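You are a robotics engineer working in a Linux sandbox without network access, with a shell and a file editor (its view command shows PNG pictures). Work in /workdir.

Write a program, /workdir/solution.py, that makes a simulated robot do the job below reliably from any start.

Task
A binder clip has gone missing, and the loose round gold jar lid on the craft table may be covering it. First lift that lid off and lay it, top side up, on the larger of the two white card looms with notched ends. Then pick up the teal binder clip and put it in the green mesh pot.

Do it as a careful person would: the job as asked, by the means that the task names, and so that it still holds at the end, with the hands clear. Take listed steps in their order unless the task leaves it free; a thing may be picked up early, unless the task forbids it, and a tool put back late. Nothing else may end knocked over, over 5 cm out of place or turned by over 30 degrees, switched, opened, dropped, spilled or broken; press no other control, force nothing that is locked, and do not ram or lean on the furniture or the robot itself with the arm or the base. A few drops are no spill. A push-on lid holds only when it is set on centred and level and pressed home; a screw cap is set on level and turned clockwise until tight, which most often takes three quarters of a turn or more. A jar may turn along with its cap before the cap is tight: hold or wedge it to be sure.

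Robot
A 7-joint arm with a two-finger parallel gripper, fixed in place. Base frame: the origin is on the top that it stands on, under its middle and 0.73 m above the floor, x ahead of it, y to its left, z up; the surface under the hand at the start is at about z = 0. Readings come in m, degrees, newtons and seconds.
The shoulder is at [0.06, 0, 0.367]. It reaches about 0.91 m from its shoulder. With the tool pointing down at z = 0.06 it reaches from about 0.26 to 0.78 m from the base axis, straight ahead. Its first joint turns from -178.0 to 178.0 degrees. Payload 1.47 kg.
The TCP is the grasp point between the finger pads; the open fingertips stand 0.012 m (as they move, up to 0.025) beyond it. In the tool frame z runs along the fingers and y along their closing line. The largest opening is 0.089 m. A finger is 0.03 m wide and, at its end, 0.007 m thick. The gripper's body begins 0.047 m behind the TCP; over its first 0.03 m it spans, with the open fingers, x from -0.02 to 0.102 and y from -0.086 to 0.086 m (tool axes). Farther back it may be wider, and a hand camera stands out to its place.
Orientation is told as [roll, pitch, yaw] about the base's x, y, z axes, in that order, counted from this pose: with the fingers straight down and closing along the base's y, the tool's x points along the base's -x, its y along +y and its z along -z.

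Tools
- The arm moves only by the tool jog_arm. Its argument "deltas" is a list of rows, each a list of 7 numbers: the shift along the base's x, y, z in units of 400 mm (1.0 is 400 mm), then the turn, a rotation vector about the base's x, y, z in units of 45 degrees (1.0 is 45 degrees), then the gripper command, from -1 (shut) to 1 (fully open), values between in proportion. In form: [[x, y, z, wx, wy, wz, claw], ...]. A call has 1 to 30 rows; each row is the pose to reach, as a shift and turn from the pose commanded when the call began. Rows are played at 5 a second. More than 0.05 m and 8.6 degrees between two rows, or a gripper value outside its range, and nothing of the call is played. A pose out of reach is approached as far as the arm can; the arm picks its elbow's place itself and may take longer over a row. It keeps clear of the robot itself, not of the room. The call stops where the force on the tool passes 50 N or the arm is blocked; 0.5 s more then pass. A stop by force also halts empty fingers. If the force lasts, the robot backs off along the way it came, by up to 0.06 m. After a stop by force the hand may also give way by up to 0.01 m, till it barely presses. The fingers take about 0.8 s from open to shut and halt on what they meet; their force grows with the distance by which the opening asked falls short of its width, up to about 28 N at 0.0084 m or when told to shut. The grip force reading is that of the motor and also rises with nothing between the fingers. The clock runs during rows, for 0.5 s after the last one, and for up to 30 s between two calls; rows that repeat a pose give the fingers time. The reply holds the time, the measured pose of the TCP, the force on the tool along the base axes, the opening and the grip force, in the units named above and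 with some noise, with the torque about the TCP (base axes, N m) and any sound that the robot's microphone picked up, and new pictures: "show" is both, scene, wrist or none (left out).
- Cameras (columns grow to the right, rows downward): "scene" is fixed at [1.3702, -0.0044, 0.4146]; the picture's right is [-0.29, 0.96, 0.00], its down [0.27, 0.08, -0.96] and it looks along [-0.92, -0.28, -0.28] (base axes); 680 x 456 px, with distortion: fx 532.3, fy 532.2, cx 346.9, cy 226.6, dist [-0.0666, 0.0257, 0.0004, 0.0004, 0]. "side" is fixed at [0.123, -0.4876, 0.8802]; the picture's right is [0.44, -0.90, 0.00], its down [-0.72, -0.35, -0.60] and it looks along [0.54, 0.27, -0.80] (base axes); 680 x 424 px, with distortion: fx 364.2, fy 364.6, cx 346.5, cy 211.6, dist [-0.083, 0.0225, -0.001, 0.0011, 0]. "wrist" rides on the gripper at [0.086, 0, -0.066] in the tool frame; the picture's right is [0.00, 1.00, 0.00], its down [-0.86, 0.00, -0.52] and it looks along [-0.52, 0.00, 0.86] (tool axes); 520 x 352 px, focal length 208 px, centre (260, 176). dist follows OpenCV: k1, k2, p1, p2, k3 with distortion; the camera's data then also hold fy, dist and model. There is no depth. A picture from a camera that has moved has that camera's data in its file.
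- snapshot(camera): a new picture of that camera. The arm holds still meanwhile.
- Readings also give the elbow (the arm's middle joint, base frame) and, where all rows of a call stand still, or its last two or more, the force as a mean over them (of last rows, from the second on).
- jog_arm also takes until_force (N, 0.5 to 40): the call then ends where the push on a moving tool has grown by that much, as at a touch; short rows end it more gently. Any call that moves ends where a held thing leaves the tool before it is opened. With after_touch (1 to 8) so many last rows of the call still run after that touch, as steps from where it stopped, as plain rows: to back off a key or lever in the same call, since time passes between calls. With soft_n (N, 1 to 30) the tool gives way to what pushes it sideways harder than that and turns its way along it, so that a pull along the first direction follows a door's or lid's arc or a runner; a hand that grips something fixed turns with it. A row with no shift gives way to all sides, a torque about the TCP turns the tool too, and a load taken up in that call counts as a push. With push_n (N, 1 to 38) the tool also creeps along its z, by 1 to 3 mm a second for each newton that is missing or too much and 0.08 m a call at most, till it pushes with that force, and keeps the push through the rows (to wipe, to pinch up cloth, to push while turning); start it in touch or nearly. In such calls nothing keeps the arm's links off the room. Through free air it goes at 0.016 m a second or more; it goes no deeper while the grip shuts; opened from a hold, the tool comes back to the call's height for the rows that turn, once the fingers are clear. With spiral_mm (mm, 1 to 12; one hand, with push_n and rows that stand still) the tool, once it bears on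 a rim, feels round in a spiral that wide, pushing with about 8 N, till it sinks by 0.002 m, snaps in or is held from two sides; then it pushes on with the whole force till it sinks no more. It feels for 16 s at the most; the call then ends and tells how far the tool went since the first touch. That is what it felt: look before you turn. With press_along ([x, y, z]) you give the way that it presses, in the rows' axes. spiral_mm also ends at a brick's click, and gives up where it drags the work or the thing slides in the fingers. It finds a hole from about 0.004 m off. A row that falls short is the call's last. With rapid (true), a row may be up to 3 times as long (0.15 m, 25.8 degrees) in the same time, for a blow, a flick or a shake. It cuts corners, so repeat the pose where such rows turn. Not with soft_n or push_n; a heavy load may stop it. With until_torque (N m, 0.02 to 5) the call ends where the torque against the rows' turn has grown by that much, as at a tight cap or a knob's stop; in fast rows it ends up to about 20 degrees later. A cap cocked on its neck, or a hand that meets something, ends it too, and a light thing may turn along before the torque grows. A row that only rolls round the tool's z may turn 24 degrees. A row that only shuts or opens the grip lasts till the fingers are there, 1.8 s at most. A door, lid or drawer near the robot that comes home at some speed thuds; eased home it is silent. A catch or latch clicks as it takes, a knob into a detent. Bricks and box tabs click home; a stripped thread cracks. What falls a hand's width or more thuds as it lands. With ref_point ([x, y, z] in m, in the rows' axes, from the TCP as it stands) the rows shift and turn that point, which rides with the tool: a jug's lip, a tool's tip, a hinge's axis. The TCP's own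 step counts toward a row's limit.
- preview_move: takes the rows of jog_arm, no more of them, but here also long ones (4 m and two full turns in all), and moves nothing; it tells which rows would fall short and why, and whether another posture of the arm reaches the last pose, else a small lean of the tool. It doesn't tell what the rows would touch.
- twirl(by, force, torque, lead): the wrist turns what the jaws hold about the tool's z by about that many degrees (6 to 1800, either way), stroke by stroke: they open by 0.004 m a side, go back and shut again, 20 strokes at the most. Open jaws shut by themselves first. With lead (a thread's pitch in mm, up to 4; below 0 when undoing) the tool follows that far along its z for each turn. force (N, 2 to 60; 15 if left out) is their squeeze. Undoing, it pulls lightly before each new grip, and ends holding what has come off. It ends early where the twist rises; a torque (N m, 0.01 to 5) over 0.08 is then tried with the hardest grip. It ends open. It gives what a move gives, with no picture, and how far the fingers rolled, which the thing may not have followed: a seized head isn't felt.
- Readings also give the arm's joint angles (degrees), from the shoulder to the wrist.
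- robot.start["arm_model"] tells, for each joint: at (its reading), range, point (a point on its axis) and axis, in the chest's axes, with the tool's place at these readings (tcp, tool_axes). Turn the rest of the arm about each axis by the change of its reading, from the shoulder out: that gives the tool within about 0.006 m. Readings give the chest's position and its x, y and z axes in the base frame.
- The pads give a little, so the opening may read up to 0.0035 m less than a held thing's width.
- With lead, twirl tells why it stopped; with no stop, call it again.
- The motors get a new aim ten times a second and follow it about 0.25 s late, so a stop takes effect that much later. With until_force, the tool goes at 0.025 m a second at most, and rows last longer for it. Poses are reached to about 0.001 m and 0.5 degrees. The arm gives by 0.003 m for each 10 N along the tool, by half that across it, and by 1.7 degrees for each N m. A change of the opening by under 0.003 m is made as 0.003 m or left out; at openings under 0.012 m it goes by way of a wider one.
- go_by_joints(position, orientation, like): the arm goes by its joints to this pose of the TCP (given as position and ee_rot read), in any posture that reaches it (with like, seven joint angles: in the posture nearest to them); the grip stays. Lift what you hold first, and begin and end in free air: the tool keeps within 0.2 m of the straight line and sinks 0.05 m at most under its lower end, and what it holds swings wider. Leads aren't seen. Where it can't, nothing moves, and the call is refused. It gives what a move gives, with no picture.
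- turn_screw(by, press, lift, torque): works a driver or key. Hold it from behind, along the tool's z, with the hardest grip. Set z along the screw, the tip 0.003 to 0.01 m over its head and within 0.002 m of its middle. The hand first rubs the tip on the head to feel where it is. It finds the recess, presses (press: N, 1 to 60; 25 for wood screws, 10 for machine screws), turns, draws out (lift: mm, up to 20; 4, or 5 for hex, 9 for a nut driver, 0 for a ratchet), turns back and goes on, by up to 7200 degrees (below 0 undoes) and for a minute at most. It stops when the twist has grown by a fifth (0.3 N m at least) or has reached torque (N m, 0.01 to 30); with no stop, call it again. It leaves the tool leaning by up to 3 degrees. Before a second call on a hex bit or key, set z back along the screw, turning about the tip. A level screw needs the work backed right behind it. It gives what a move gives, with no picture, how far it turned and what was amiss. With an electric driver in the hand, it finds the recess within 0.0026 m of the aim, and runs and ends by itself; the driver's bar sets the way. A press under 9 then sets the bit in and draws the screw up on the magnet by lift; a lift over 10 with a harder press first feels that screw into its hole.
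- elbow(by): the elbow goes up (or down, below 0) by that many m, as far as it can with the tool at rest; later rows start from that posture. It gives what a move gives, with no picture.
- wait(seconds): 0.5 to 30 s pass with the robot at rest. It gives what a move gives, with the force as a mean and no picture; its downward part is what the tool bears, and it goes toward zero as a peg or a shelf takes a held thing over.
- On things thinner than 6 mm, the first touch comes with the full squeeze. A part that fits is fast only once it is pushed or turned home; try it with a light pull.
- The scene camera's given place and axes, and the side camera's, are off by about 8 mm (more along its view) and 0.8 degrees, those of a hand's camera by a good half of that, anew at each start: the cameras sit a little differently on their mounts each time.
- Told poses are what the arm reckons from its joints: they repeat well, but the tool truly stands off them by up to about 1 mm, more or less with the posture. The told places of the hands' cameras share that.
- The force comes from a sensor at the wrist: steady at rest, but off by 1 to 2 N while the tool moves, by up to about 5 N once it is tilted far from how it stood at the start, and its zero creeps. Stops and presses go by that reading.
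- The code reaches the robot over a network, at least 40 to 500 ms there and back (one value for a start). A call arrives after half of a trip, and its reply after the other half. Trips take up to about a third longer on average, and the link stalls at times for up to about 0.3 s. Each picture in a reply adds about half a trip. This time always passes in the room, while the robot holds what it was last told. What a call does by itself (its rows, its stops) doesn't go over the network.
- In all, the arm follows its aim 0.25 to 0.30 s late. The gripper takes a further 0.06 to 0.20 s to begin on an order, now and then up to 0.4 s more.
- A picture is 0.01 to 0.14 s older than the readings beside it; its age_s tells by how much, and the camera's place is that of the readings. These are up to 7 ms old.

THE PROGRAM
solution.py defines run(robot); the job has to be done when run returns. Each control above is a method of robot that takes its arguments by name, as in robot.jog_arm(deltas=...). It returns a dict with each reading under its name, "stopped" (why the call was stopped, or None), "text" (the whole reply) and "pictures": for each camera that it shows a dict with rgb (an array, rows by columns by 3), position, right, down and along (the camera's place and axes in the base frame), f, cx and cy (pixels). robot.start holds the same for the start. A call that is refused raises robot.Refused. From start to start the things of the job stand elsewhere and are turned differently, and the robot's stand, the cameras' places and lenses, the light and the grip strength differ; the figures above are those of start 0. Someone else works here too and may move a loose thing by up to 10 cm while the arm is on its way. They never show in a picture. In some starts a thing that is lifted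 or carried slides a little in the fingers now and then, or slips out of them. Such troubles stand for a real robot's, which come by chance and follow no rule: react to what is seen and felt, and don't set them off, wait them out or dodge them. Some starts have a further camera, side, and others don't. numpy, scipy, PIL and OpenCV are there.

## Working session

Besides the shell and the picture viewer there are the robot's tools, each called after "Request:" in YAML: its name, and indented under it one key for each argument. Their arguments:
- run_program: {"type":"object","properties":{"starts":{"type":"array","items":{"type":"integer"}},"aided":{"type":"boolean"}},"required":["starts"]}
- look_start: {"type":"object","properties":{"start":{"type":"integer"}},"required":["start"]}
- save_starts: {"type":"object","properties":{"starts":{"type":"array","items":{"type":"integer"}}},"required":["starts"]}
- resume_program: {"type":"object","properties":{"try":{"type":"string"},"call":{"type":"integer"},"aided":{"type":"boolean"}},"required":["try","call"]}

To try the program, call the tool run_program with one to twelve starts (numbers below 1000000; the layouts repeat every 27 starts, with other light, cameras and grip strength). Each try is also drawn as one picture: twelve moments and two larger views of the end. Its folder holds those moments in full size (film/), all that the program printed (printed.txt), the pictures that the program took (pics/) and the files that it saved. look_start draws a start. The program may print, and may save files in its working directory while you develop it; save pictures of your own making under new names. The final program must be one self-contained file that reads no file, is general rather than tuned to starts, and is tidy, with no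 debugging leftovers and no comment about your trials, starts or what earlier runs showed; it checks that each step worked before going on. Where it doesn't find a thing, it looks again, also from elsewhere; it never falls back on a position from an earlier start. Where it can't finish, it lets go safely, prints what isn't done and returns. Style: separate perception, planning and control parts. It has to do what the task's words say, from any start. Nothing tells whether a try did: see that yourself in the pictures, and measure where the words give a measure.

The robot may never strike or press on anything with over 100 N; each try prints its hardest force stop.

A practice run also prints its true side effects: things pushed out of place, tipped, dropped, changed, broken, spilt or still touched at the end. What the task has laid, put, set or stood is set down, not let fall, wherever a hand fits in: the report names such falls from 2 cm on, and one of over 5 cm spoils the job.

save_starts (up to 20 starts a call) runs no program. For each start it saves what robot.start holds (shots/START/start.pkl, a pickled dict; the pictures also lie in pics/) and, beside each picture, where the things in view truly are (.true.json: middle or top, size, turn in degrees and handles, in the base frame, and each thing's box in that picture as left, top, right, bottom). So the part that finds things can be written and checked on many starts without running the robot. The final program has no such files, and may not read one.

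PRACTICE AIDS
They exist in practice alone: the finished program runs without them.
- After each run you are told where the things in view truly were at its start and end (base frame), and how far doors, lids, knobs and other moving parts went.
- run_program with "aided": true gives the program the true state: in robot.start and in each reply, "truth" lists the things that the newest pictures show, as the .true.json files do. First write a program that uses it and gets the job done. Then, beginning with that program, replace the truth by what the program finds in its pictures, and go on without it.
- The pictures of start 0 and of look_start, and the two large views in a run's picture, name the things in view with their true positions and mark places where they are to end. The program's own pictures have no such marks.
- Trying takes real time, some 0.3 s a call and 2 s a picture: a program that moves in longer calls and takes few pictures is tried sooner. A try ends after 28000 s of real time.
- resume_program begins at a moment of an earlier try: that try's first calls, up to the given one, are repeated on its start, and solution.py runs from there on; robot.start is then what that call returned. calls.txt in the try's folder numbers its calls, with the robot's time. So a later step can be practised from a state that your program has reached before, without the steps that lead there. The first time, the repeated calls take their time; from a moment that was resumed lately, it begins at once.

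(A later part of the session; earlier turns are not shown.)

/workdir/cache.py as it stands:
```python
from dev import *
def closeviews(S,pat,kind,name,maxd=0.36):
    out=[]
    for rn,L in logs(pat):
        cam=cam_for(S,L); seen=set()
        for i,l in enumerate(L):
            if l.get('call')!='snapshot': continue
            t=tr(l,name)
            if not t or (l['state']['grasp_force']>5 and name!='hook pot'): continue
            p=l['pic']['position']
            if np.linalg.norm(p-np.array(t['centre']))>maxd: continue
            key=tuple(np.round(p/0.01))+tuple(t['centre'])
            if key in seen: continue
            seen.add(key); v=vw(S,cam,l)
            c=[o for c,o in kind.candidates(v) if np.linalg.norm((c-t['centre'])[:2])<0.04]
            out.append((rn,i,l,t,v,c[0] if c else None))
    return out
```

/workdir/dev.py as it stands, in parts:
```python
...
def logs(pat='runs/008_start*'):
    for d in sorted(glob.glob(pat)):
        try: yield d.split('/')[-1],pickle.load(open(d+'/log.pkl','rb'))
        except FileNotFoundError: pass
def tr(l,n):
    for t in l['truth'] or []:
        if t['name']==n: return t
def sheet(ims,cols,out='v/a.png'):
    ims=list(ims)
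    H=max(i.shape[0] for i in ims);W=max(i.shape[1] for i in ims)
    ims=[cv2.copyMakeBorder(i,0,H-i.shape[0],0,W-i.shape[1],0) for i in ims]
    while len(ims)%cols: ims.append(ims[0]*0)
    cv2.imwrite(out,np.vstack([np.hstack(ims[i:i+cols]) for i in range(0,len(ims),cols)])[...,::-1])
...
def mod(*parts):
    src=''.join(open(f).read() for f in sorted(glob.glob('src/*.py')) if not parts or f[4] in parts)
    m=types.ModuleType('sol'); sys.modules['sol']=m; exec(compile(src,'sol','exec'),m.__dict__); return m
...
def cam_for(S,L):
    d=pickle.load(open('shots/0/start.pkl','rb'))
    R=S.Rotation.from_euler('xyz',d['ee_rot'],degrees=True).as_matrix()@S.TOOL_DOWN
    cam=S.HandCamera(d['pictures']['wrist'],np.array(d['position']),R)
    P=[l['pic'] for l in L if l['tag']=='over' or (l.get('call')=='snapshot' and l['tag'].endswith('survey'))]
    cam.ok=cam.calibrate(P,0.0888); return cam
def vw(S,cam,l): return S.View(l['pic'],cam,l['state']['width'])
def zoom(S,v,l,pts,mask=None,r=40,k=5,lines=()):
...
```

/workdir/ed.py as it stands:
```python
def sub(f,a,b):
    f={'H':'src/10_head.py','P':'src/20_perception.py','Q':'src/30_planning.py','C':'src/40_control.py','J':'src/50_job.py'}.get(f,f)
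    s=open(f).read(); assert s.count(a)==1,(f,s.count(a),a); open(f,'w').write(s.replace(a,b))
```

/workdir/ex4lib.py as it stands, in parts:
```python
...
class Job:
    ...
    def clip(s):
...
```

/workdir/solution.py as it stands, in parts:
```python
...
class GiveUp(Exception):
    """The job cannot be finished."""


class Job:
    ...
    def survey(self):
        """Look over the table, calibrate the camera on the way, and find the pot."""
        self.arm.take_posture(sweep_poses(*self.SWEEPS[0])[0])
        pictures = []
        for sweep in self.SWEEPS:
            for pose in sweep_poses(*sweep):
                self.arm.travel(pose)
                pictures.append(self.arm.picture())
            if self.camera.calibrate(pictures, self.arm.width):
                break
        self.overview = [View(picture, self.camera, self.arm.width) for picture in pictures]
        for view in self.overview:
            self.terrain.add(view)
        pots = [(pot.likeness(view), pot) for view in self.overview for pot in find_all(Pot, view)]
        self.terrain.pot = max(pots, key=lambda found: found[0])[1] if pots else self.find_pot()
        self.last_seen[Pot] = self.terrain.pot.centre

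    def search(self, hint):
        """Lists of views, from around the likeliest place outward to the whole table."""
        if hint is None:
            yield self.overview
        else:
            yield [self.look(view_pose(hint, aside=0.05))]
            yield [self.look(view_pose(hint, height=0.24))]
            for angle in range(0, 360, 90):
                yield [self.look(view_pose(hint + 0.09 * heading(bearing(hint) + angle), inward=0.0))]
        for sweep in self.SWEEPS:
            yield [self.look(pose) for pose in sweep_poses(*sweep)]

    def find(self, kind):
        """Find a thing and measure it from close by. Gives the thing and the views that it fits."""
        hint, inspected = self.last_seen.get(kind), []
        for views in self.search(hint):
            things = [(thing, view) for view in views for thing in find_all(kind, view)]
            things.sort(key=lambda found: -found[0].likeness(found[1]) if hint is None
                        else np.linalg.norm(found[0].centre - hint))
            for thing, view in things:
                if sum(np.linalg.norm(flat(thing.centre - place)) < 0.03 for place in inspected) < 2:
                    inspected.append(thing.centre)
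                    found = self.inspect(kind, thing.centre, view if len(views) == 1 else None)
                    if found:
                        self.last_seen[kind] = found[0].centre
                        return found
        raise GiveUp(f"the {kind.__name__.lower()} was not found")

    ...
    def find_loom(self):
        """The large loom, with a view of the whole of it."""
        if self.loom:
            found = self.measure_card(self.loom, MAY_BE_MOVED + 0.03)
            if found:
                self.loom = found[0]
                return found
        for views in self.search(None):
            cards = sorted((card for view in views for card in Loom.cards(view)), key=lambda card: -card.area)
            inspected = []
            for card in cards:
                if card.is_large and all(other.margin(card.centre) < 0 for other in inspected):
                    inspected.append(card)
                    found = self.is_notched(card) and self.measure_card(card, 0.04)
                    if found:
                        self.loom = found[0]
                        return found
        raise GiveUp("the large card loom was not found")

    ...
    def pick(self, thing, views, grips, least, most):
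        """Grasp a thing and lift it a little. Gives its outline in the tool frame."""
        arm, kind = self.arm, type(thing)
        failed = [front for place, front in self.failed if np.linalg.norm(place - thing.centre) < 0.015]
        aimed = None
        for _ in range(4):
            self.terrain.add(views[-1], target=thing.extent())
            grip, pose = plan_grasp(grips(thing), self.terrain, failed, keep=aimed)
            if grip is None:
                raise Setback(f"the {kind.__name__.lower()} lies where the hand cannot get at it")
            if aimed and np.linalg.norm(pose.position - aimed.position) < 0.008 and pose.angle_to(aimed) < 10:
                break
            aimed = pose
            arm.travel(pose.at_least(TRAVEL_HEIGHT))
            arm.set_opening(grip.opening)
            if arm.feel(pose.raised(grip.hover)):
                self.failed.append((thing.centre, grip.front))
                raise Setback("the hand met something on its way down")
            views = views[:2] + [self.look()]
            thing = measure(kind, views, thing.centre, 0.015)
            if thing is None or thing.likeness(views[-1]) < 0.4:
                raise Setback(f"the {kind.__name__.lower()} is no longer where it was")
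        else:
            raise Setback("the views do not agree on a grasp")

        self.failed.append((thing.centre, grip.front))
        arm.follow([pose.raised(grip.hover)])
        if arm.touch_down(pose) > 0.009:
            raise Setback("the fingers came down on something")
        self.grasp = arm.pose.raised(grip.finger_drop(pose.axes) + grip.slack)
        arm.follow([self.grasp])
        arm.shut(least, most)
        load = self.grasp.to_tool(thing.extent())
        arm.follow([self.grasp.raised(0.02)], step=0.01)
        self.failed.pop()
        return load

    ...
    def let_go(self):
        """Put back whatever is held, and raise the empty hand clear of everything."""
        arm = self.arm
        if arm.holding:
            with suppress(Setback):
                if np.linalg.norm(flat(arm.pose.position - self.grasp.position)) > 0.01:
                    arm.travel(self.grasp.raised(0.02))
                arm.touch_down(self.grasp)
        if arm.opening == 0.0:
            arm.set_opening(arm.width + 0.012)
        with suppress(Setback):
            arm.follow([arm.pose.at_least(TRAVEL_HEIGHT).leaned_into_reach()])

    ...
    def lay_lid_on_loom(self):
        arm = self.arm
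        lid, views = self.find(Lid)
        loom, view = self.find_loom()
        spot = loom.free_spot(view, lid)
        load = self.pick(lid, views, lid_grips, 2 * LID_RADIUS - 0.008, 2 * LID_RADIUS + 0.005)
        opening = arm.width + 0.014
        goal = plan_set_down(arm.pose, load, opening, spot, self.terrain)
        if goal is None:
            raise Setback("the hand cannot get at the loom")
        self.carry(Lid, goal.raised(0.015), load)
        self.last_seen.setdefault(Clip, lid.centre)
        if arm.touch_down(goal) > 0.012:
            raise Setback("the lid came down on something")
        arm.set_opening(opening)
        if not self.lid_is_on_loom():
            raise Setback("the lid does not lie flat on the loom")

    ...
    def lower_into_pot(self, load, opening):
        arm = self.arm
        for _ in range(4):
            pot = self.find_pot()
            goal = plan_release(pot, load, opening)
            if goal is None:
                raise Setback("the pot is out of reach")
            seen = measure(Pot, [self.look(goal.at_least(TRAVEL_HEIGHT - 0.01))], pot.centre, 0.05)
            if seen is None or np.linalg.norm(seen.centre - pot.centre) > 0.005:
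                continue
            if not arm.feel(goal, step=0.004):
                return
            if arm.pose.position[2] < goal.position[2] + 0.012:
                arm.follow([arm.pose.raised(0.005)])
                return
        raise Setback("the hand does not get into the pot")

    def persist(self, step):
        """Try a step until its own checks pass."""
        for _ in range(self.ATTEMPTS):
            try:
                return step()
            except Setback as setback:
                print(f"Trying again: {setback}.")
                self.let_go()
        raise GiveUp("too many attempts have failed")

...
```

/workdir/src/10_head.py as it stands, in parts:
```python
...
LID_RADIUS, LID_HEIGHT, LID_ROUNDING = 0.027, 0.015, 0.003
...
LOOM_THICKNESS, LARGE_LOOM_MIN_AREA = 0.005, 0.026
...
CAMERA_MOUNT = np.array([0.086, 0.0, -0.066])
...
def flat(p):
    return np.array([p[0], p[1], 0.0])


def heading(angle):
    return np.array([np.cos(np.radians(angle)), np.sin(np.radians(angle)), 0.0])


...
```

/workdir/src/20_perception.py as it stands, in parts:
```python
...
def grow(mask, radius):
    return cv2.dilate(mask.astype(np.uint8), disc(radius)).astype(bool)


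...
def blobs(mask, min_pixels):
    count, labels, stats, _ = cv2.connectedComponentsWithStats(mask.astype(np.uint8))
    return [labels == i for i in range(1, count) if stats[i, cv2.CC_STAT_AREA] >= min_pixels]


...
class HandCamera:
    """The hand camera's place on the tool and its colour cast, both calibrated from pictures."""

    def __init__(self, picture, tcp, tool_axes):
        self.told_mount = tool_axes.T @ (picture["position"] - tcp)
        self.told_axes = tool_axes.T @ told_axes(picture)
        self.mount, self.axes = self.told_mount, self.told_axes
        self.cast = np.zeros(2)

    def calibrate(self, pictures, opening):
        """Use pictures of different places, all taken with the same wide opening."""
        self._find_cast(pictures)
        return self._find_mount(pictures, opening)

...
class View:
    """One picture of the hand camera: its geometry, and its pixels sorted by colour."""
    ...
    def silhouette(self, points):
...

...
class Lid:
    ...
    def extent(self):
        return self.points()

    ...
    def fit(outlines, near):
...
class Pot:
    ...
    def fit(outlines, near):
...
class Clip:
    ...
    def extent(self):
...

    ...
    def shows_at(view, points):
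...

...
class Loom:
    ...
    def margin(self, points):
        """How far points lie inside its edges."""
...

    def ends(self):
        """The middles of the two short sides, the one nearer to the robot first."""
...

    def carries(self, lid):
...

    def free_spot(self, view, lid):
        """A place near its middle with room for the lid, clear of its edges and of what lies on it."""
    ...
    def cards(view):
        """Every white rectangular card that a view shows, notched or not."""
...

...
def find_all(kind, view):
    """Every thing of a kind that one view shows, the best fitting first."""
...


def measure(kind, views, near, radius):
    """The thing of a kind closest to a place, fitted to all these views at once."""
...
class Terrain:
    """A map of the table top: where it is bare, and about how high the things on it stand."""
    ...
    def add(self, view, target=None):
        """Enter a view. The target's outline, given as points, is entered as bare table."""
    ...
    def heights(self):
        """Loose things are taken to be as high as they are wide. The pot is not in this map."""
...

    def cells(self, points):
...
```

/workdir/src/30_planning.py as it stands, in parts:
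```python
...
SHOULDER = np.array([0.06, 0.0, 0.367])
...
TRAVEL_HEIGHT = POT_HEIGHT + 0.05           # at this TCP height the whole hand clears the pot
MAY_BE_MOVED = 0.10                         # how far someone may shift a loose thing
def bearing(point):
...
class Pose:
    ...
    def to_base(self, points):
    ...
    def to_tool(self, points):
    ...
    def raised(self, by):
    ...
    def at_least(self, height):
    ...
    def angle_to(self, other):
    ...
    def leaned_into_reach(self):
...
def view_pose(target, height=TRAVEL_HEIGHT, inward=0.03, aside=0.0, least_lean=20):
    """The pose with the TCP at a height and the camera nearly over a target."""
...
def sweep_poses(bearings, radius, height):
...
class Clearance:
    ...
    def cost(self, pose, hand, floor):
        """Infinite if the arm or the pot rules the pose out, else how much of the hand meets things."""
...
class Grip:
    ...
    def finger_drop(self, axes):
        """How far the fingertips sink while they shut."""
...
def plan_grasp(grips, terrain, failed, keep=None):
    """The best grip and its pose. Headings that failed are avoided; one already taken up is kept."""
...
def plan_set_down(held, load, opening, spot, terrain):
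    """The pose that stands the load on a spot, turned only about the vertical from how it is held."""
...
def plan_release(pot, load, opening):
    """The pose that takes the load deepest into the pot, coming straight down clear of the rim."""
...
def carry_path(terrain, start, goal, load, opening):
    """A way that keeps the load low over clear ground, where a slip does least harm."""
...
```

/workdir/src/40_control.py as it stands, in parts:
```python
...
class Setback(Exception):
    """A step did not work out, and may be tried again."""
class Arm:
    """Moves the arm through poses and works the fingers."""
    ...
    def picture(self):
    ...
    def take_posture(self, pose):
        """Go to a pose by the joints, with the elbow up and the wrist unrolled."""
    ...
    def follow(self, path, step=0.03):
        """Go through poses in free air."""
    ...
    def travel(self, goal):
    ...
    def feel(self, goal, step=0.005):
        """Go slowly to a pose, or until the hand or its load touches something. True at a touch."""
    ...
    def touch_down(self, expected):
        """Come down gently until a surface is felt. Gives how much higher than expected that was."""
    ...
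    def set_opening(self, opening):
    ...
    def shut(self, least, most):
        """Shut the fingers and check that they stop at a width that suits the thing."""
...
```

View /workdir/v/a.png

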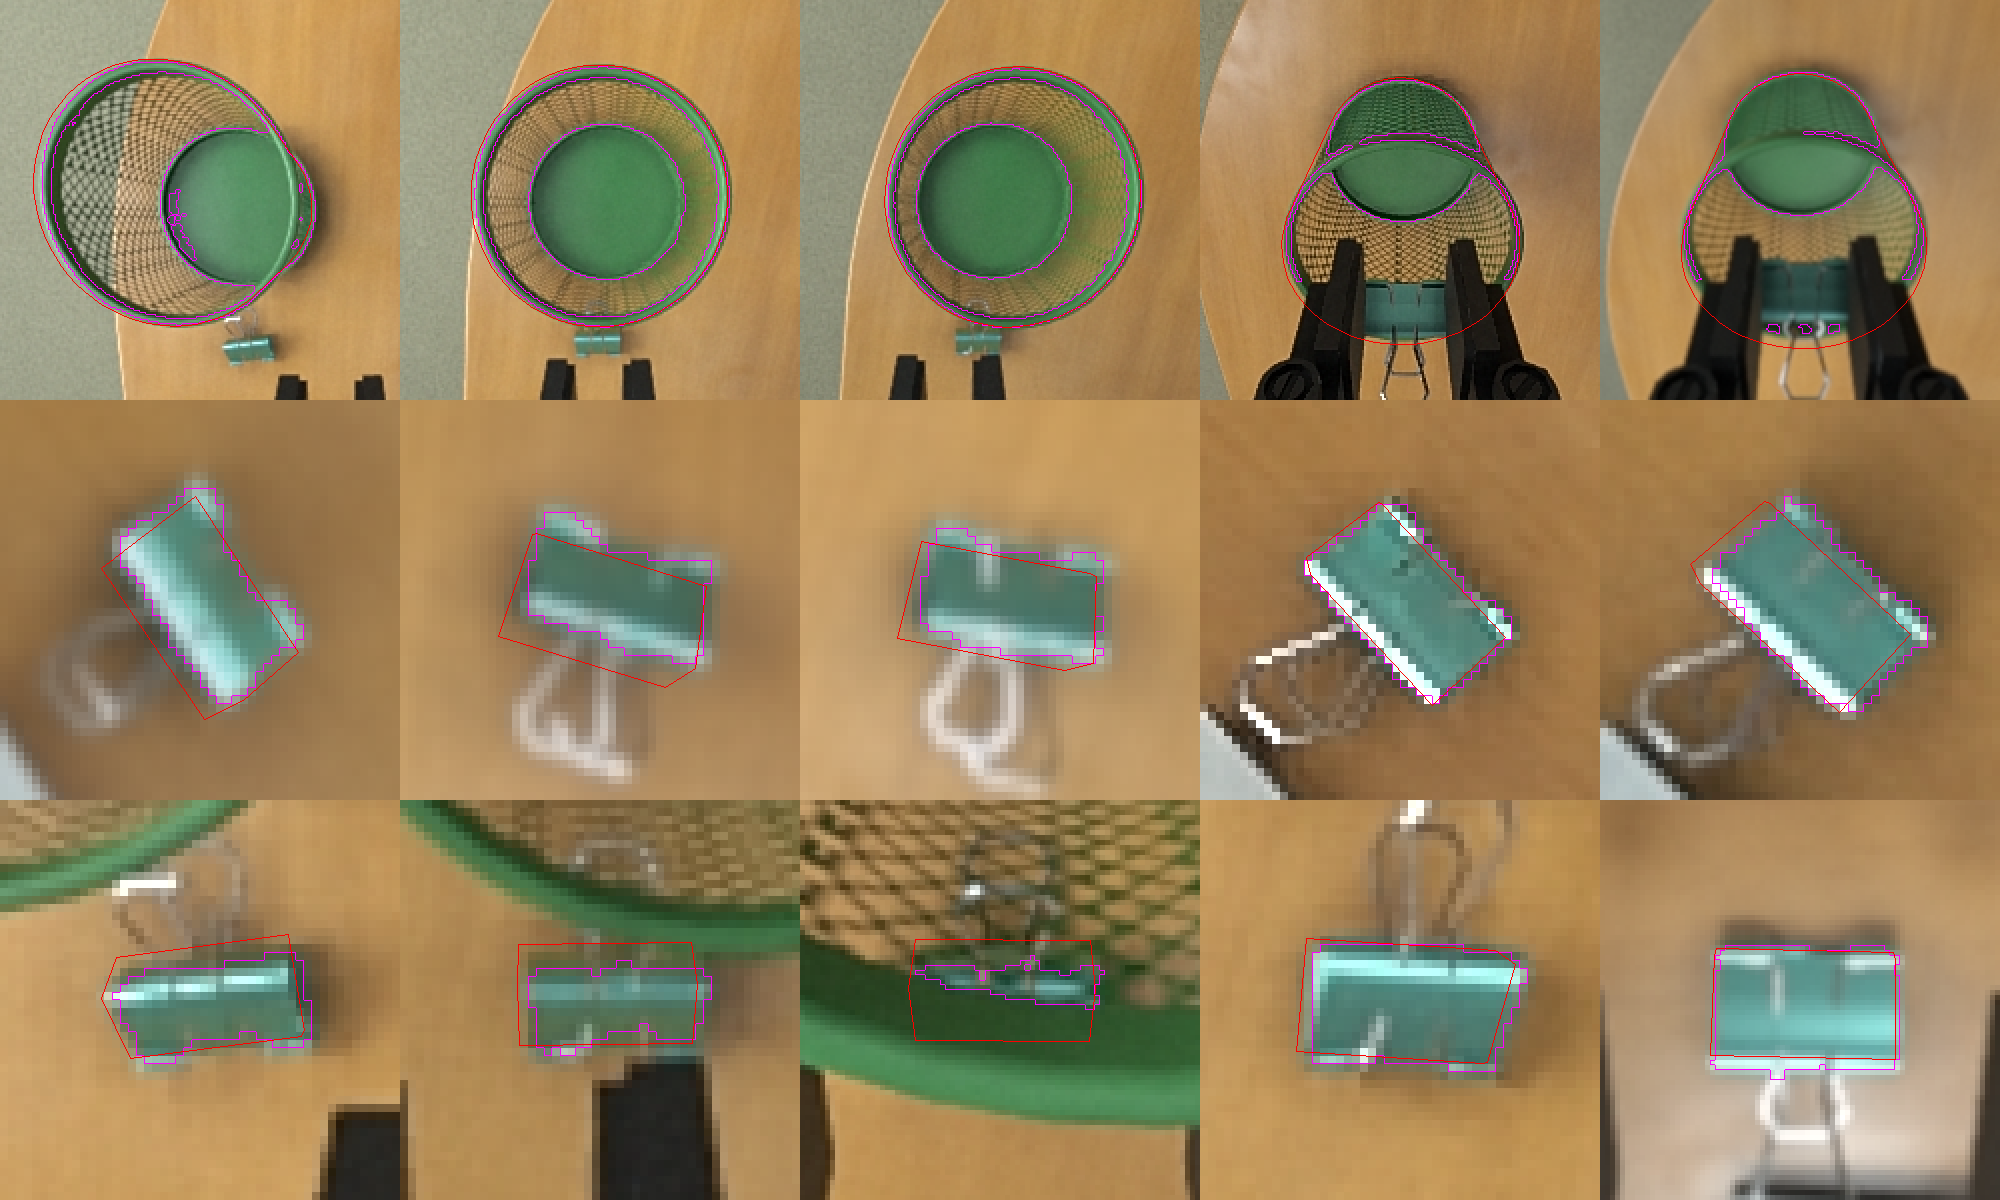

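View /workdir/v/b.png

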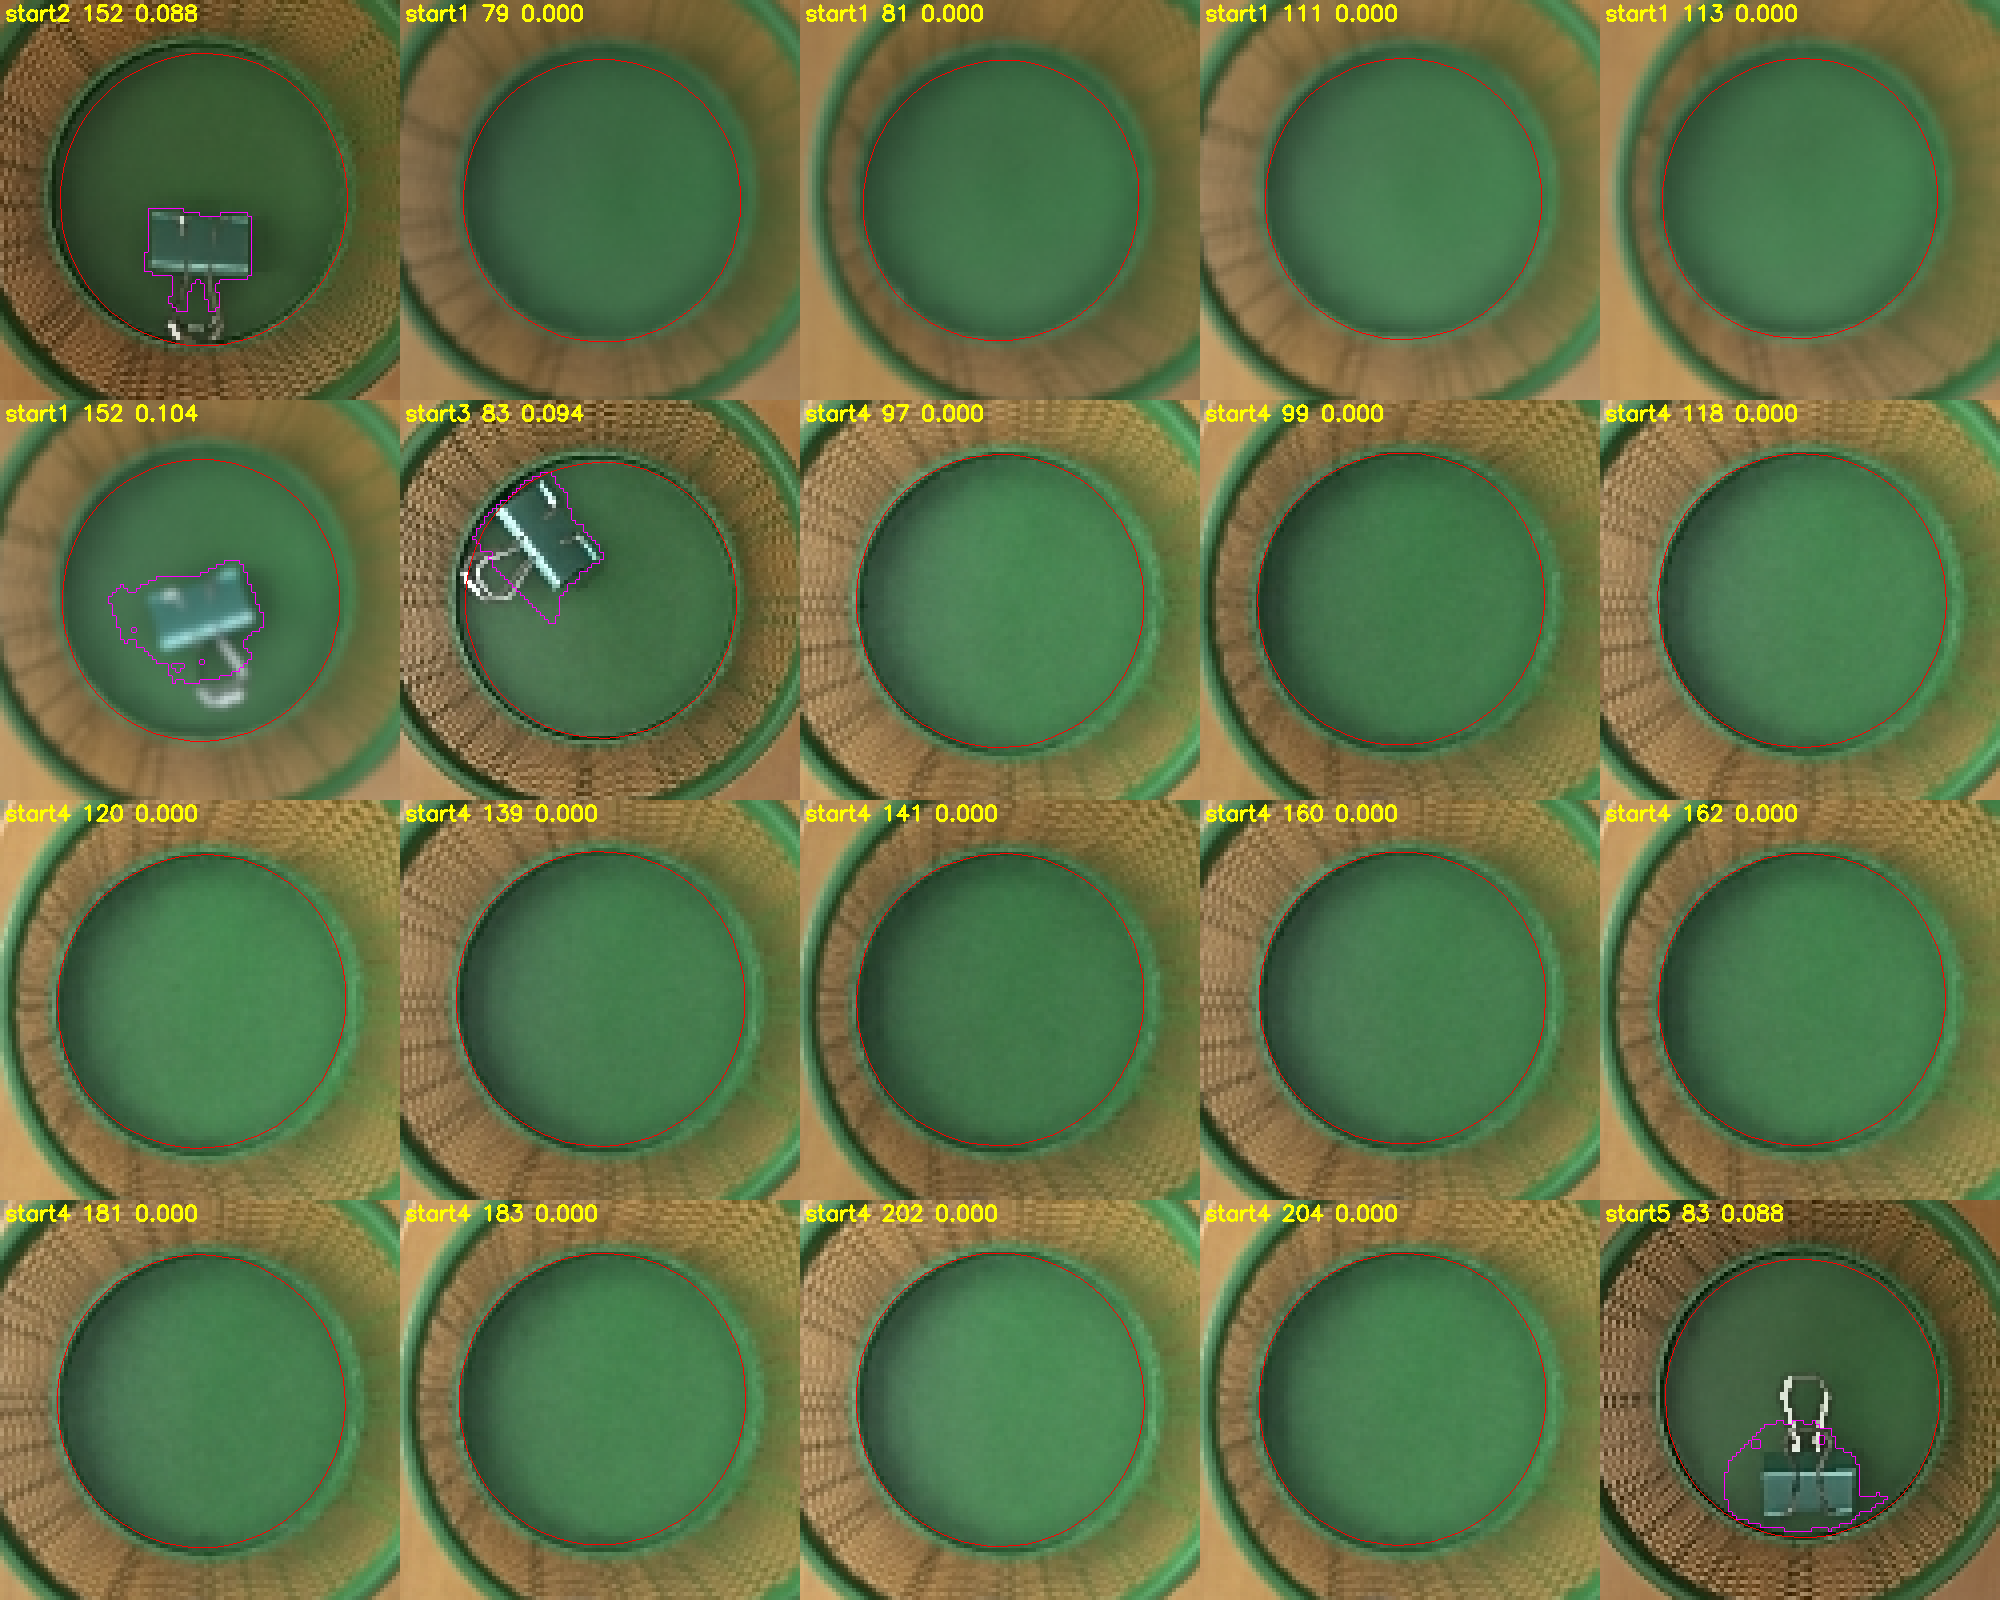

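```bash
cd /workdir && python - <<'E'
from ed import sub
sub('P','''        share = max((b.sum() for b in blobs(view.teal & inside, 1)), default=0) / max(inside.sum(), 1)
        return share > 0.012
''','''        return max((b.sum() for b in blobs(view.pure_teal & inside, 1)), default=0) > 0.015 * inside.sum()
''')
sub('P','''    def holds_clip(self, view):''','''    def hides(self, point, camera):
        return self.gap(np.linspace(point, camera, 40)).min() < 0.012

    def holds_clip(self, view):''')
sub('P','lid.tilt < 20','lid.tilt < 25')
sub('P','''    return kind.fit(outlines, centre)



''','''    return kind.fit(outlines, centre)

''')
sub('P','''(view.teal & grow(view.silhouette(points), 12))''','''(view.pure_teal & grow(view.silhouette(points), 12))''')
sub('Q','''        """Infinite if the arm or the pot rules the pose out, else how much of the hand meets things."""
        if not pose.reachable or pose.spin > 140:
            return np.inf
        points = pose.to_base(hand)
        if points[hand[:, 2] < -0.045, 2].min() < floor + 0.008:
            return np.inf
        if self.terrain.pot and self.terrain.pot.gap(points).min() < 0.007:
            return np.inf
        depth = self.heights[self.terrain.cells(points)] - np.maximum(points[:, 2], LOOM_THICKNESS)
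        return float(np.clip(depth / 0.02, 0, 1).sum())
''','''        """Infinite if the arm, the table or the pot rules the pose out, else how tight a fit it is."""
        if not pose.reachable or pose.spin > 140:
            return np.inf
        points = pose.to_base(hand)
        gap = self.terrain.pot.gap(points).min()
        if gap < 0.007 or points[hand[:, 2] < -0.045, 2].min() < floor + 0.008:
            return np.inf
        depth = self.heights[self.terrain.cells(points)] - np.maximum(points[:, 2], LOOM_THICKNESS)
        return float(np.clip(depth / 0.02, 0, 1).sum()) + 1200 * max(0.025 - gap, 0.0)
''')
sub('Q','cost=2.0 * max(lid.tilt - 5, 0) * abs(np.sin(np.radians(offset))))','cost=2.0 * max(lid.tilt - 5, 0) * np.sin(np.radians(offset)) ** 2)')
sub('Q','''            comfort = 0.1 * abs(lean - 8) + 0.04 * pose.spin + (0.1 * pose.angle_to(keep) if keep else 0.0)
            options.append((cost + comfort + clearance.cost(pose, hand, grip.centre[2]) / 2, grip, pose))
''','''            strain = 0.1 * abs(lean - 8) + 0.04 * pose.spin + (0.25 * pose.angle_to(keep) if keep else 0.0)
            blind = terrain.pot.hides(grip.centre, pose.raised(grip.hover).to_base(CAMERA_MOUNT))
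            options.append((cost + strain + 4.0 * blind + clearance.cost(pose, hand, grip.centre[2]) / 2, grip, pose))
''')
sub('C','''        self.reading = self.robot.go_by_joints(position=pose.position.tolist(), orientation=angles.tolist(),
                                               like=[bearing(pose.position), 0, 0, 100, 0, 50, 0])
''','''        try:
            self.reading = self.robot.go_by_joints(position=pose.position.tolist(), orientation=angles.tolist(),
                                                   like=[bearing(pose.position), 0, 0, 100, 0, 50, 0])
        except self.robot.Refused:
            self.travel(pose)
''')
sub('C','''        self.reading = self.robot.jog_arm(deltas=[[*map(float, move), float(claw)] for move in moves], **options)
        return''','''        try:
            self.reading = self.robot.jog_arm(deltas=[[*map(float, move), float(claw)] for move in moves], **options)
        except self.robot.Refused as refusal:
            raise Setback(f"a move was refused ({refusal})") from refusal
        return''')
E
cat > src/50_job.py <<'E'


# ======================================================================================
# The job
# ======================================================================================

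class GiveUp(Exception):
    """The job cannot be finished."""


class Lookout:
    """Takes the hand camera to where things can be seen, and keeps track of them."""

    SWEEPS = (((20, -20, -60, -100), 0.58, 0.34),                   # bearings, radius, height
              ((-105, -80, -55, -30, -5, 20, 45), 0.72, 0.24),
              ((50, 15, -20, -55, -90), 0.42, 0.24))
    SIDES = ((0.03, 0.05), (0.01, -0.05), (0.07, -0.02), (-0.03, 0.0))      # camera inward, aside

    def __init__(self, arm):
        self.arm = arm
        self.camera = HandCamera(arm.reading["pictures"]["wrist"], arm.pose.position, arm.pose.axes)
        self.terrain = Terrain()
        self.overview = []
        self.last_seen = {}         # where each kind of thing was last seen or held
        self.loom = None

    def look(self, pose=None):
        if pose:
            self.arm.travel(pose)
        view = View(self.arm.picture(), self.camera, self.arm.width)
        if self.terrain.pot:
            pot = measure(Pot, [view], self.terrain.pot.centre, MAY_BE_MOVED + 0.04)
            if pot and pot.likeness(view) > pot.LIKENESS:
                self.note(pot)
        if not self.arm.holding:
            self.terrain.add(view)
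        return view

    def note(self, thing):
        self.last_seen[type(thing)] = thing.centre
        if isinstance(thing, Pot):
            self.terrain.pot = thing

    def survey(self):
        """Look over the table, calibrate the camera on the way, and find the pot."""
        self.arm.take_posture(sweep_poses(*self.SWEEPS[0])[0])
        pictures = []
        for sweep in self.SWEEPS:
            for pose in sweep_poses(*sweep):
                self.arm.travel(pose)
                pictures.append(self.arm.picture())
            if self.camera.calibrate(pictures, self.arm.width):
                break
        self.overview = [View(picture, self.camera, self.arm.width) for picture in pictures]
        for view in self.overview:
            self.terrain.add(view)
        pots = [(pot.likeness(view), pot) for view in self.overview for pot in find_all(Pot, view)]
        likeness, pot = max(pots, key=lambda found: found[0], default=(0.0, None))
        self.note(pot if likeness > Pot.LIKENESS else self.find(Pot)[0])

    def search(self, hint):
        """Lists of views, from around the likeliest place outward to the whole table."""
        if hint is None:
            yield self.overview
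        else:
            yield [self.look(view_pose(hint, *self.SIDES[0]))]
            yield [self.look(view_pose(hint, height=0.24))]
            for angle in range(0, 360, 90):
                yield [self.look(view_pose(hint + 0.09 * heading(bearing(hint) + angle), inward=0.0))]
        for sweep in self.SWEEPS:
            yield [self.look(pose) for pose in sweep_poses(*sweep)]

    def find(self, kind):
        """Find a thing and measure it from close by. Gives the thing and the views that it fits."""
        hint, inspected = self.last_seen.get(kind), []
        for views in self.search(hint):
            things = [(thing, view) for view in views for thing in find_all(kind, view)]
            things.sort(key=lambda found: -found[0].likeness(found[1]) if hint is None
                        else np.linalg.norm(found[0].centre - hint))
            for thing, view in things:
                if sum(np.linalg.norm(flat(thing.centre - place)) < 0.03 for place in inspected) < 2:
                    inspected.append(thing.centre)
                    close = len(views) == 1 and np.linalg.norm(view.position - thing.centre) < 0.27
                    found = self.inspect(kind, thing.centre, view if close else None)
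                    if found:
                        self.note(found[0])
                        return found
        raise GiveUp(f"the {kind.NAME} was not found")

    def inspect(self, kind, place, view):
        """Look at a place from several sides, until two close views agree. One does for the pot."""
        views = []
        for side in self.SIDES:
            if views or view is None:
                view = self.look(view_pose(place, *side))
            seen = [t.centre for t in find_all(kind, view) if np.linalg.norm(flat(t.centre - place)) < 0.13]
            if not seen and not views:
                break
            place = min(seen, key=lambda centre: np.linalg.norm(centre - place), default=place)
            pairs = [[other, view] for other in views if np.linalg.norm(other.position - view.position) > 0.04]
            for group in [[view]] if kind is Pot else pairs:
                thing = measure(kind, group, place, 0.03)
                if thing and max(map(thing.likeness, group)) > kind.LIKENESS:
                    return thing, group
            views.append(view)
        return None

    def find_loom(self):
        """The large loom, with a view of the whole of it."""
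        found = self.loom and self.measure_card(self.loom, MAY_BE_MOVED + 0.03)
        found = found or next(filter(None, self.large_looms()), None)
        if not found:
            raise GiveUp("the large card loom was not found")
        self.loom = found[0]
        return found

    def large_looms(self):
        """Inspect the large white cards in turn; gives the measurement of each that has notches."""
        for views in self.search(None):
            inspected = []
            for card in sorted((card for view in views for card in Loom.cards(view)), key=lambda c: -c.area):
                if card.is_large and all(other.margin(card.centre) < 0 for other in inspected):
                    inspected.append(card)
                    yield self.is_notched(card) and self.measure_card(card, 0.04)

    def is_notched(self, card):
        for end in card.ends():
            view = self.look(view_pose(end, inward=0.02))
            if any(c.notches > 0.033 and card.margin(c.centre) > 0 for c in Loom.cards(view)):
                return True
        return False

    def measure_card(self, card, radius):
        for height, inward in ((0.22, 0.04), (0.30, 0.06)):
            view = self.look(view_pose(card.centre, inward, height=height))
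            for seen in sorted(Loom.cards(view), key=lambda c: np.linalg.norm(c.centre - card.centre)):
                same_size = np.abs(np.sort(seen.size) - np.sort(card.size)).max() < 0.02
                if same_size and np.linalg.norm(seen.centre - card.centre) < radius:
                    return seen, view
        return None

    def pot_stands_at(self, pot, tolerance):
        """Look from where the hand is. If the pot is not seen from there, find it anew."""
        view = self.look()
        seen = measure(Pot, [view], pot.centre, MAY_BE_MOVED + 0.04)
        self.note(seen if seen and seen.likeness(view) > 0.5 else self.find(Pot)[0])
        return seen is not None and np.linalg.norm(seen.centre - pot.centre) < tolerance

    def lid_is_on_loom(self):
        lid, _ = self.find(Lid)
        return self.find_loom()[0].carries(lid)

    def clip_is_in_pot(self):
        for aside in (0.0, 0.015):
            pot, _ = self.find(Pot)
            view = self.look(view_pose(pot.centre, 0.0, aside))
            if self.terrain.pot.holds_clip(view):
                return True
        return False


@dataclass
class Held:
    kind: type
    outline: np.ndarray         # in the tool frame
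    taken_at: Pose


class Job:
    """The steps of the job, each with its checks."""

    ATTEMPTS = 7

    def __init__(self, robot):
        self.arm = Arm(robot)
        self.lookout = Lookout(self.arm)
        self.terrain = self.lookout.terrain
        self.held = None
        self.failed = []            # (place, heading) of grips that did not work
        self.clip_was_lifted = False
        self.lid_done = self.clip_done = False

    def line_up(self, thing, views, grips):
        """Bring the open hand over a thing, and correct the aim by a last look from there."""
        arm, aimed = self.arm, None
        failed = [front for place, front in self.failed if np.linalg.norm(place - thing.centre) < 0.015]
        for _ in range(4):
            self.terrain.add(views[-1], target=thing.extent())
            grip, pose = plan_grasp(grips(thing), self.terrain, failed, keep=aimed)
            if grip is None:
                raise Setback(f"the {thing.NAME} lies where the hand cannot get at it")
            if aimed and np.linalg.norm(pose.position - aimed.position) < 0.01 and pose.angle_to(aimed) < 17:
                return thing, grip, pose
            aimed = pose
            self.failed.append((thing.centre, grip.front))
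            arm.travel(pose.at_least(TRAVEL_HEIGHT))
            arm.set_opening(grip.opening)
            if arm.feel(pose.raised(grip.hover)):
                raise Setback("the hand met something on its way down")
            views = views[:2] + [self.lookout.look()]
            if self.terrain.pot.hides(thing.centre, views[-1].position):
                return thing, grip, pose
            seen = measure(type(thing), views, thing.centre, 0.015)
            if seen is None or seen.likeness(views[-1]) < 0.4:
                raise Setback(f"the {thing.NAME} is not seen between the fingers")
            thing = seen
        raise Setback("the views do not agree on a grasp")

    def pick(self, thing, views, grips):
        """Grasp a thing and lift it a little."""
        arm = self.arm
        thing, grip, pose = self.line_up(thing, views, grips)
        arm.follow([pose.raised(grip.hover)])
        if arm.touch_down(pose) > 0.009:
            raise Setback("the fingers came down on something")
        grasp = arm.pose.raised(grip.finger_drop(pose.axes) + grip.slack)
        self.held = Held(type(thing), grasp.to_tool(thing.extent()), grasp)
        arm.follow([grasp])
        arm.shut(*thing.HELD_WIDTHS)
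        arm.follow([grasp.raised(0.02)], step=0.01)
        self.failed.clear()

    def carry(self, goal):
        self.arm.follow(carry_path(self.terrain, self.arm.pose, goal, self.held.outline, self.arm.width), step=0.02)

    def release(self, opening):
        """Open the fingers, and remember where they were when they last had the thing."""
        self.lookout.last_seen[self.held.kind] = flat(self.arm.pose.to_base(self.held.outline).mean(axis=0))
        self.held = None
        self.arm.set_opening(opening)

    def let_go(self):
        """Put back whatever is held, and raise the empty hand clear of everything."""
        arm = self.arm
        with suppress(Setback):
            if arm.holding:
                if np.linalg.norm(flat(arm.pose.position - self.held.taken_at.position)) > 0.01:
                    self.carry(self.held.taken_at.raised(0.02))
                arm.touch_down(self.held.taken_at)
        with suppress(Setback):
            if self.held:
                self.release(arm.width + 0.012)
            arm.follow([arm.pose.at_least(TRAVEL_HEIGHT).leaned_into_reach()])

    def lay_lid_on_loom(self):
        arm, lookout = self.arm, self.lookout
        lid, views = lookout.find(Lid)
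        loom, view = lookout.find_loom()
        spot = loom.free_spot(view, lid)
        lookout.last_seen.setdefault(Clip, lid.centre)
        self.pick(lid, views, lid_grips)
        opening = arm.width + 0.014
        goal = plan_set_down(arm.pose, self.held.outline, opening, spot, self.terrain)
        if goal is None:
            raise Setback("the hand cannot get at the loom")
        self.carry(goal.raised(0.015))
        if arm.touch_down(goal) > 0.012:
            raise Setback("the lid came down on something")
        self.release(opening)
        if not lookout.lid_is_on_loom():
            raise Setback("the lid does not lie flat on the loom")

    def put_clip_in_pot(self):
        arm, lookout = self.arm, self.lookout
        if self.clip_was_lifted and lookout.clip_is_in_pot():
            return
        self.pick(*lookout.find(Clip), clip_grips)
        self.clip_was_lifted = True
        if not Clip.shows_at(lookout.look(), arm.pose.to_base(self.held.outline)):
            raise Setback("the fingers hold something other than the binder clip")
        opening = arm.width + 0.006
        if not any(self.lower_into_pot(opening) for _ in range(6)):
            raise Setback("the hand does not get into the pot")
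        self.release(opening)
        if not lookout.clip_is_in_pot():
            raise Setback("the binder clip is not seen in the pot")

    def lower_into_pot(self, opening):
        """Take the held thing as deep into the pot as the hand fits. False if the aim was off."""
        arm, pot = self.arm, self.terrain.pot
        goal = plan_release(pot, self.held.outline, opening)
        if goal is None:
            raise Setback("the pot is out of reach")
        above = goal.at_least(TRAVEL_HEIGHT)
        self.carry(above)
        if not self.lookout.pot_stands_at(pot, 0.004):
            return False
        if arm.feel(goal, step=0.004):
            arm.follow([arm.pose.raised(0.004)])
        if arm.pose.position[2] < goal.position[2] + 0.016 and self.lookout.pot_stands_at(pot, 0.012):
            return True
        arm.follow([arm.pose.at_least(TRAVEL_HEIGHT)])
        return False

    def persist(self, step):
        """Try a step until its own checks pass."""
        for _ in range(self.ATTEMPTS):
            try:
                return step()
            except Setback as setback:
                print(f"Setback: {setback}.")
                self.let_go()
        raise GiveUp("too many attempts have failed")

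    def do(self):
        self.persist(self.lookout.survey)
        self.persist(self.lay_lid_on_loom)
        self.lid_done = True
        self.persist(self.put_clip_in_pot)
        self.clip_done = True
        self.lid_done = self.persist(self.lookout.lid_is_on_loom)
        if not self.lid_done:
            self.persist(self.lay_lid_on_loom)
            self.lid_done = True

    def report(self):
        for done, step in ((self.lid_done, "lay the lid on the large loom"),
                           (self.clip_done, "put the binder clip in the pot")):
            print(f"{'Done' if done else 'Not done'}: {step}.")


def run(robot):
    job = Job(robot)
    try:
        job.do()
    except GiveUp as reason:
        print(f"Giving up: {reason}.")
    finally:
        job.let_go()
        job.report()
E
python - <<'E'
import os; os.chdir('/workdir')
from ed import sub
sub('Q','def view_pose(target, height=TRAVEL_HEIGHT, inward=0.03, aside=0.0, least_lean=20):','def view_pose(target, inward=0.03, aside=0.0, height=TRAVEL_HEIGHT, least_lean=20):')
sub('Q','view_pose(SHOULDER + radius * heading(b), height, inward=0.0, least_lean=28)','view_pose(SHOULDER + radius * heading(b), 0.0, height=height, least_lean=28)')
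sub('P','''class Lid:
    centre''','''class Lid:
    NAME, LIKENESS, HELD_WIDTHS = "lid", 0.5, (2 * LID_RADIUS - 0.008, 2 * LID_RADIUS + 0.005)

    centre''')
sub('P','''class Pot:
    centre''','''class Pot:
    NAME, LIKENESS = "pot", 0.75

    centre''')
sub('P','''class Clip:
    centre''','''class Clip:
    NAME, LIKENESS, HELD_WIDTHS = "binder clip", 0.5, (0.0015, 0.038)

    centre''')
E
cat > t14.py <<'E'
from cache import *
S=mod(); np.set_printoptions(precision=2,suppress=True,linewidth=200)
import sys
D=closeviews(S,sys.argv[1],S.Pot,'hook pot',0.9)
for rn,i,l,t,v,o in D:
    p=S.measure(S.Pot,[v],np.array(t['centre']),0.14)
    if p or np.linalg.norm(v.position-t['centre'])<0.3: print(rn[4:],i,'%.2f'%np.linalg.norm(v.position-t['centre']),'H' if l['state']['grasp_force']>5 else '',p and ((p.centre-t['centre'])[:2]*1000).round(0),p and round(p.misfit*1000,1),p and round(p.likeness(v),2),end=' | ')
E
python t14.py 'runs/01[01]_*'
```

```text
start1 2 0.47  [ 1. -0.] 0.0 0.52 | start1 4 0.42  [-0. -3.] 0.0 0.33 | start1 6 0.68  [ 0. -2.] 0.0 0.0 | start1 25 0.42  [ 1. -3.] 0.0 0.8 | start1 27 0.30  [ 2. -1.] 0.0 0.47 | start1 29 0.42  [1. 1.] 0.0 0.82 | start1 33 0.20  [ 2. -1.] 0.2 1.0 | start1 35 0.21  [2. 0.] 0.3 1.0 | start1 38 0.22  None None None | start1 42 0.19  [2. 0.] 0.3 1.0 | start1 49 0.44  [1. 0.] 0.0 0.32 | start2 2 0.44  [-1.  4.] 0.0 0.69 | start2 4 0.43  [3. 1.] 0.0 0.31 | start2 25 0.44  [1. 4.] 0.0 0.16 | start2 27 0.30  [2. 1.] 0.9 0.83 | start2 33 0.19  [ 1. -0.] 0.2 1.0 | start2 35 0.19  [1. 1.] 0.1 1.0 | start2 45 0.44  [6. 3.] 0.0 0.0 | start2 136 0.22 H [2. 2.] 0.3 1.0 | start2 138 0.19 H [2. 0.] 0.1 1.0 | start2 142 0.17 H [2. 1.] 0.3 0.97 | start2 147 0.19  [2. 1.] 0.1 1.0 | start2 149 0.19  [2. 0.] 0.1 1.0 | start2 152 0.18  [2. 1.]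 0.1 1.0 | start2 166 0.44  [5. 4.] 0.0 0.0 | start1 2 0.47  [ 2. -0.] 0.0 0.53 | start1 4 0.42  [-1. -3.] 0.0 0.33 | start1 6 0.68  [ 2. -2.] 0.0 0.0 | start1 74 0.21  [ 2. -0.] 0.2 0.81 | start1 76 0.20  [ 2. -2.] 0.5 1.0 | start1 79 0.19  [ 0. -1.] 0.4 0.75 | start1 81 0.19  [0. 7.] 0.4 0.31 | start1 91 0.29  None None None | start1 100 0.29 H None None None | start1 106 0.20  [2. 1.] 0.2 1.0 | start1 108 0.20  [ 3. -2.] 0.4 1.0 | start1 111 0.19  [ 2. -1.] 0.2 1.0 | start1 113 0.19  [ 2. -0.] 0.2 1.0 | start1 123 0.21  None None None | start1 132 0.21 H None None None | start1 142 0.18 H [ 2. -0.] 0.3 0.84 | start3 2 0.47  [-3. -3.] 0.0 0.6 | start3 4 0.46  [-4. -3.] 0.0 0.59 | start3 67 0.20 H [1. 0.] 0.2 1.0 | start3 69 0.20 H [ 1. -2.] 0.3 1.0 | start3 73 0.18 H [-0. -1.] 0.3 0.84 | start3 83 0.19  [-0.  1.] 0.2 1.0 | start4 2 0.46  [-2. -2.] 0.0 0.7 | start4 4 0.42  [-3. -4.] 0.0 0.33 | start4 6 0.69  [-1. -2.] 0.0 0.0 | start4 17 0.20  [ 0. -1.] 0.3 1.0 | start4 83 0.19 H [ 0. -1.] 0.3 1.0 | start4 85 0.19 H [ 0. -2.] 0.5 1.0 | start4 94 0.19  [-1. -0.] 0.2 1.0 | start4 97 0.18  [-0. -1.] 0.2 1.0 | start4 99 0.18  [-2.  6.] 0.4 0.41 | start4 101 0.20  [-0. -1.] 0.2 0.76 | start4 103 0.21  [-0. -2.] 0.1 0.74 | start4 109 0.09  None None None | start4 115 0.19  [-0. -2.] 0.4 1.0 | start4 122 0.22  [ 0. -2.] 0.1 0.44 | start4 143 0.22  [ 0. -1.] 0.2 0.42 | start5 2 0.46  [-0.  2.] 0.0 0.62 | start5 4 0.43  [ 2. -2.] 0.0 0.45 | start5 6 0.69  [5. 0.] 0.0 0.0 | start5 67 0.20 H [-0. -1.] 0.1 1.0 | start5 69 0.20 H [ 1. -2.] 0.2 1.0 | start5 73 0.18 H [-0. -1.] 0.3 0.96 | start5 80 0.20  [ 1. -2.] 0.1 1.0 | start5 83 0.19  [ 1. -0.] 0.1 1.0 | start6 2 0.44  [ 1. -4.] 0.0 0.62 | start6 4 0.45  [ 0. -6.] 0.0 0.28 | start6 6 0.71  [ -3. -10.] 0.0 0.0 | start6 169 0.20 H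 [ 1. -1.] 0.3 1.0 | start6 171 0.20 H [ 1. -4.] 0.5 1.0 | start6 175 0.18 H [ 1. -1.] 0.4 0.89 | start6 185 0.19  [ 2. -2.] 0.1 1.0 | start7 4 0.44  [ 0. -2.] 0.0 0.43 | start7 68 0.19  [ 2. -0.] 0.3 1.0 | start7 70 0.19  [ 2. -2.] 0.4 1.0 | start7 73 0.18  [-1. -1.] 0.3 0.73 | start7 75 0.18  [-2.  8.] 0.3 0.27 | start7 77 0.24  None None None | start7 79 0.31  [ 1. -3.] 0.0 0.0 | start7 85 0.21  None None None | start7 94 0.21 H None None None | start7 104 0.17 H [4. 1.] 0.0 0.92 | start7 111 0.19  [ 2. -2.] 0.4 1.0 | start7 114 0.18  [-2. -1.] 0.3 0.71 | start7 116 0.40  [3. 2.] 0.0 0.0 | 
```

```bash
cd /workdir && cat > t15.py <<'E'
from cache import *
import sys
S=mod(); ims=[]
for rn,idx in eval(sys.argv[1]):
  name,L=next(logs('runs/'+rn)); cam=cam_for(S,L)
  for i in idx:
    l=L[i]; v=vw(S,cam,l); t=tr(l,'hook pot')
    p=S.measure(S.Pot,[v],np.array(t['centre']),0.14)
    z=zoom(S,v,l,(p or S.Pot(np.array(t['centre']))).points(),v.green,100,2)
    cv2.putText(z,'%s %d %s'%(rn[4:],i,p and '%.2f'%p.likeness(v)),(5,20),0,0.7,(255,255,0),2); ims.append(z)
sheet(ims,5)
E
python t15.py "(('011_start1',(74,79,81,123,132)),('011_start4',(99,101,122)),('011_start7',(73,75,77,85,104,114)),('010_start1',(38,)))"
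```

```text
(no output)
```

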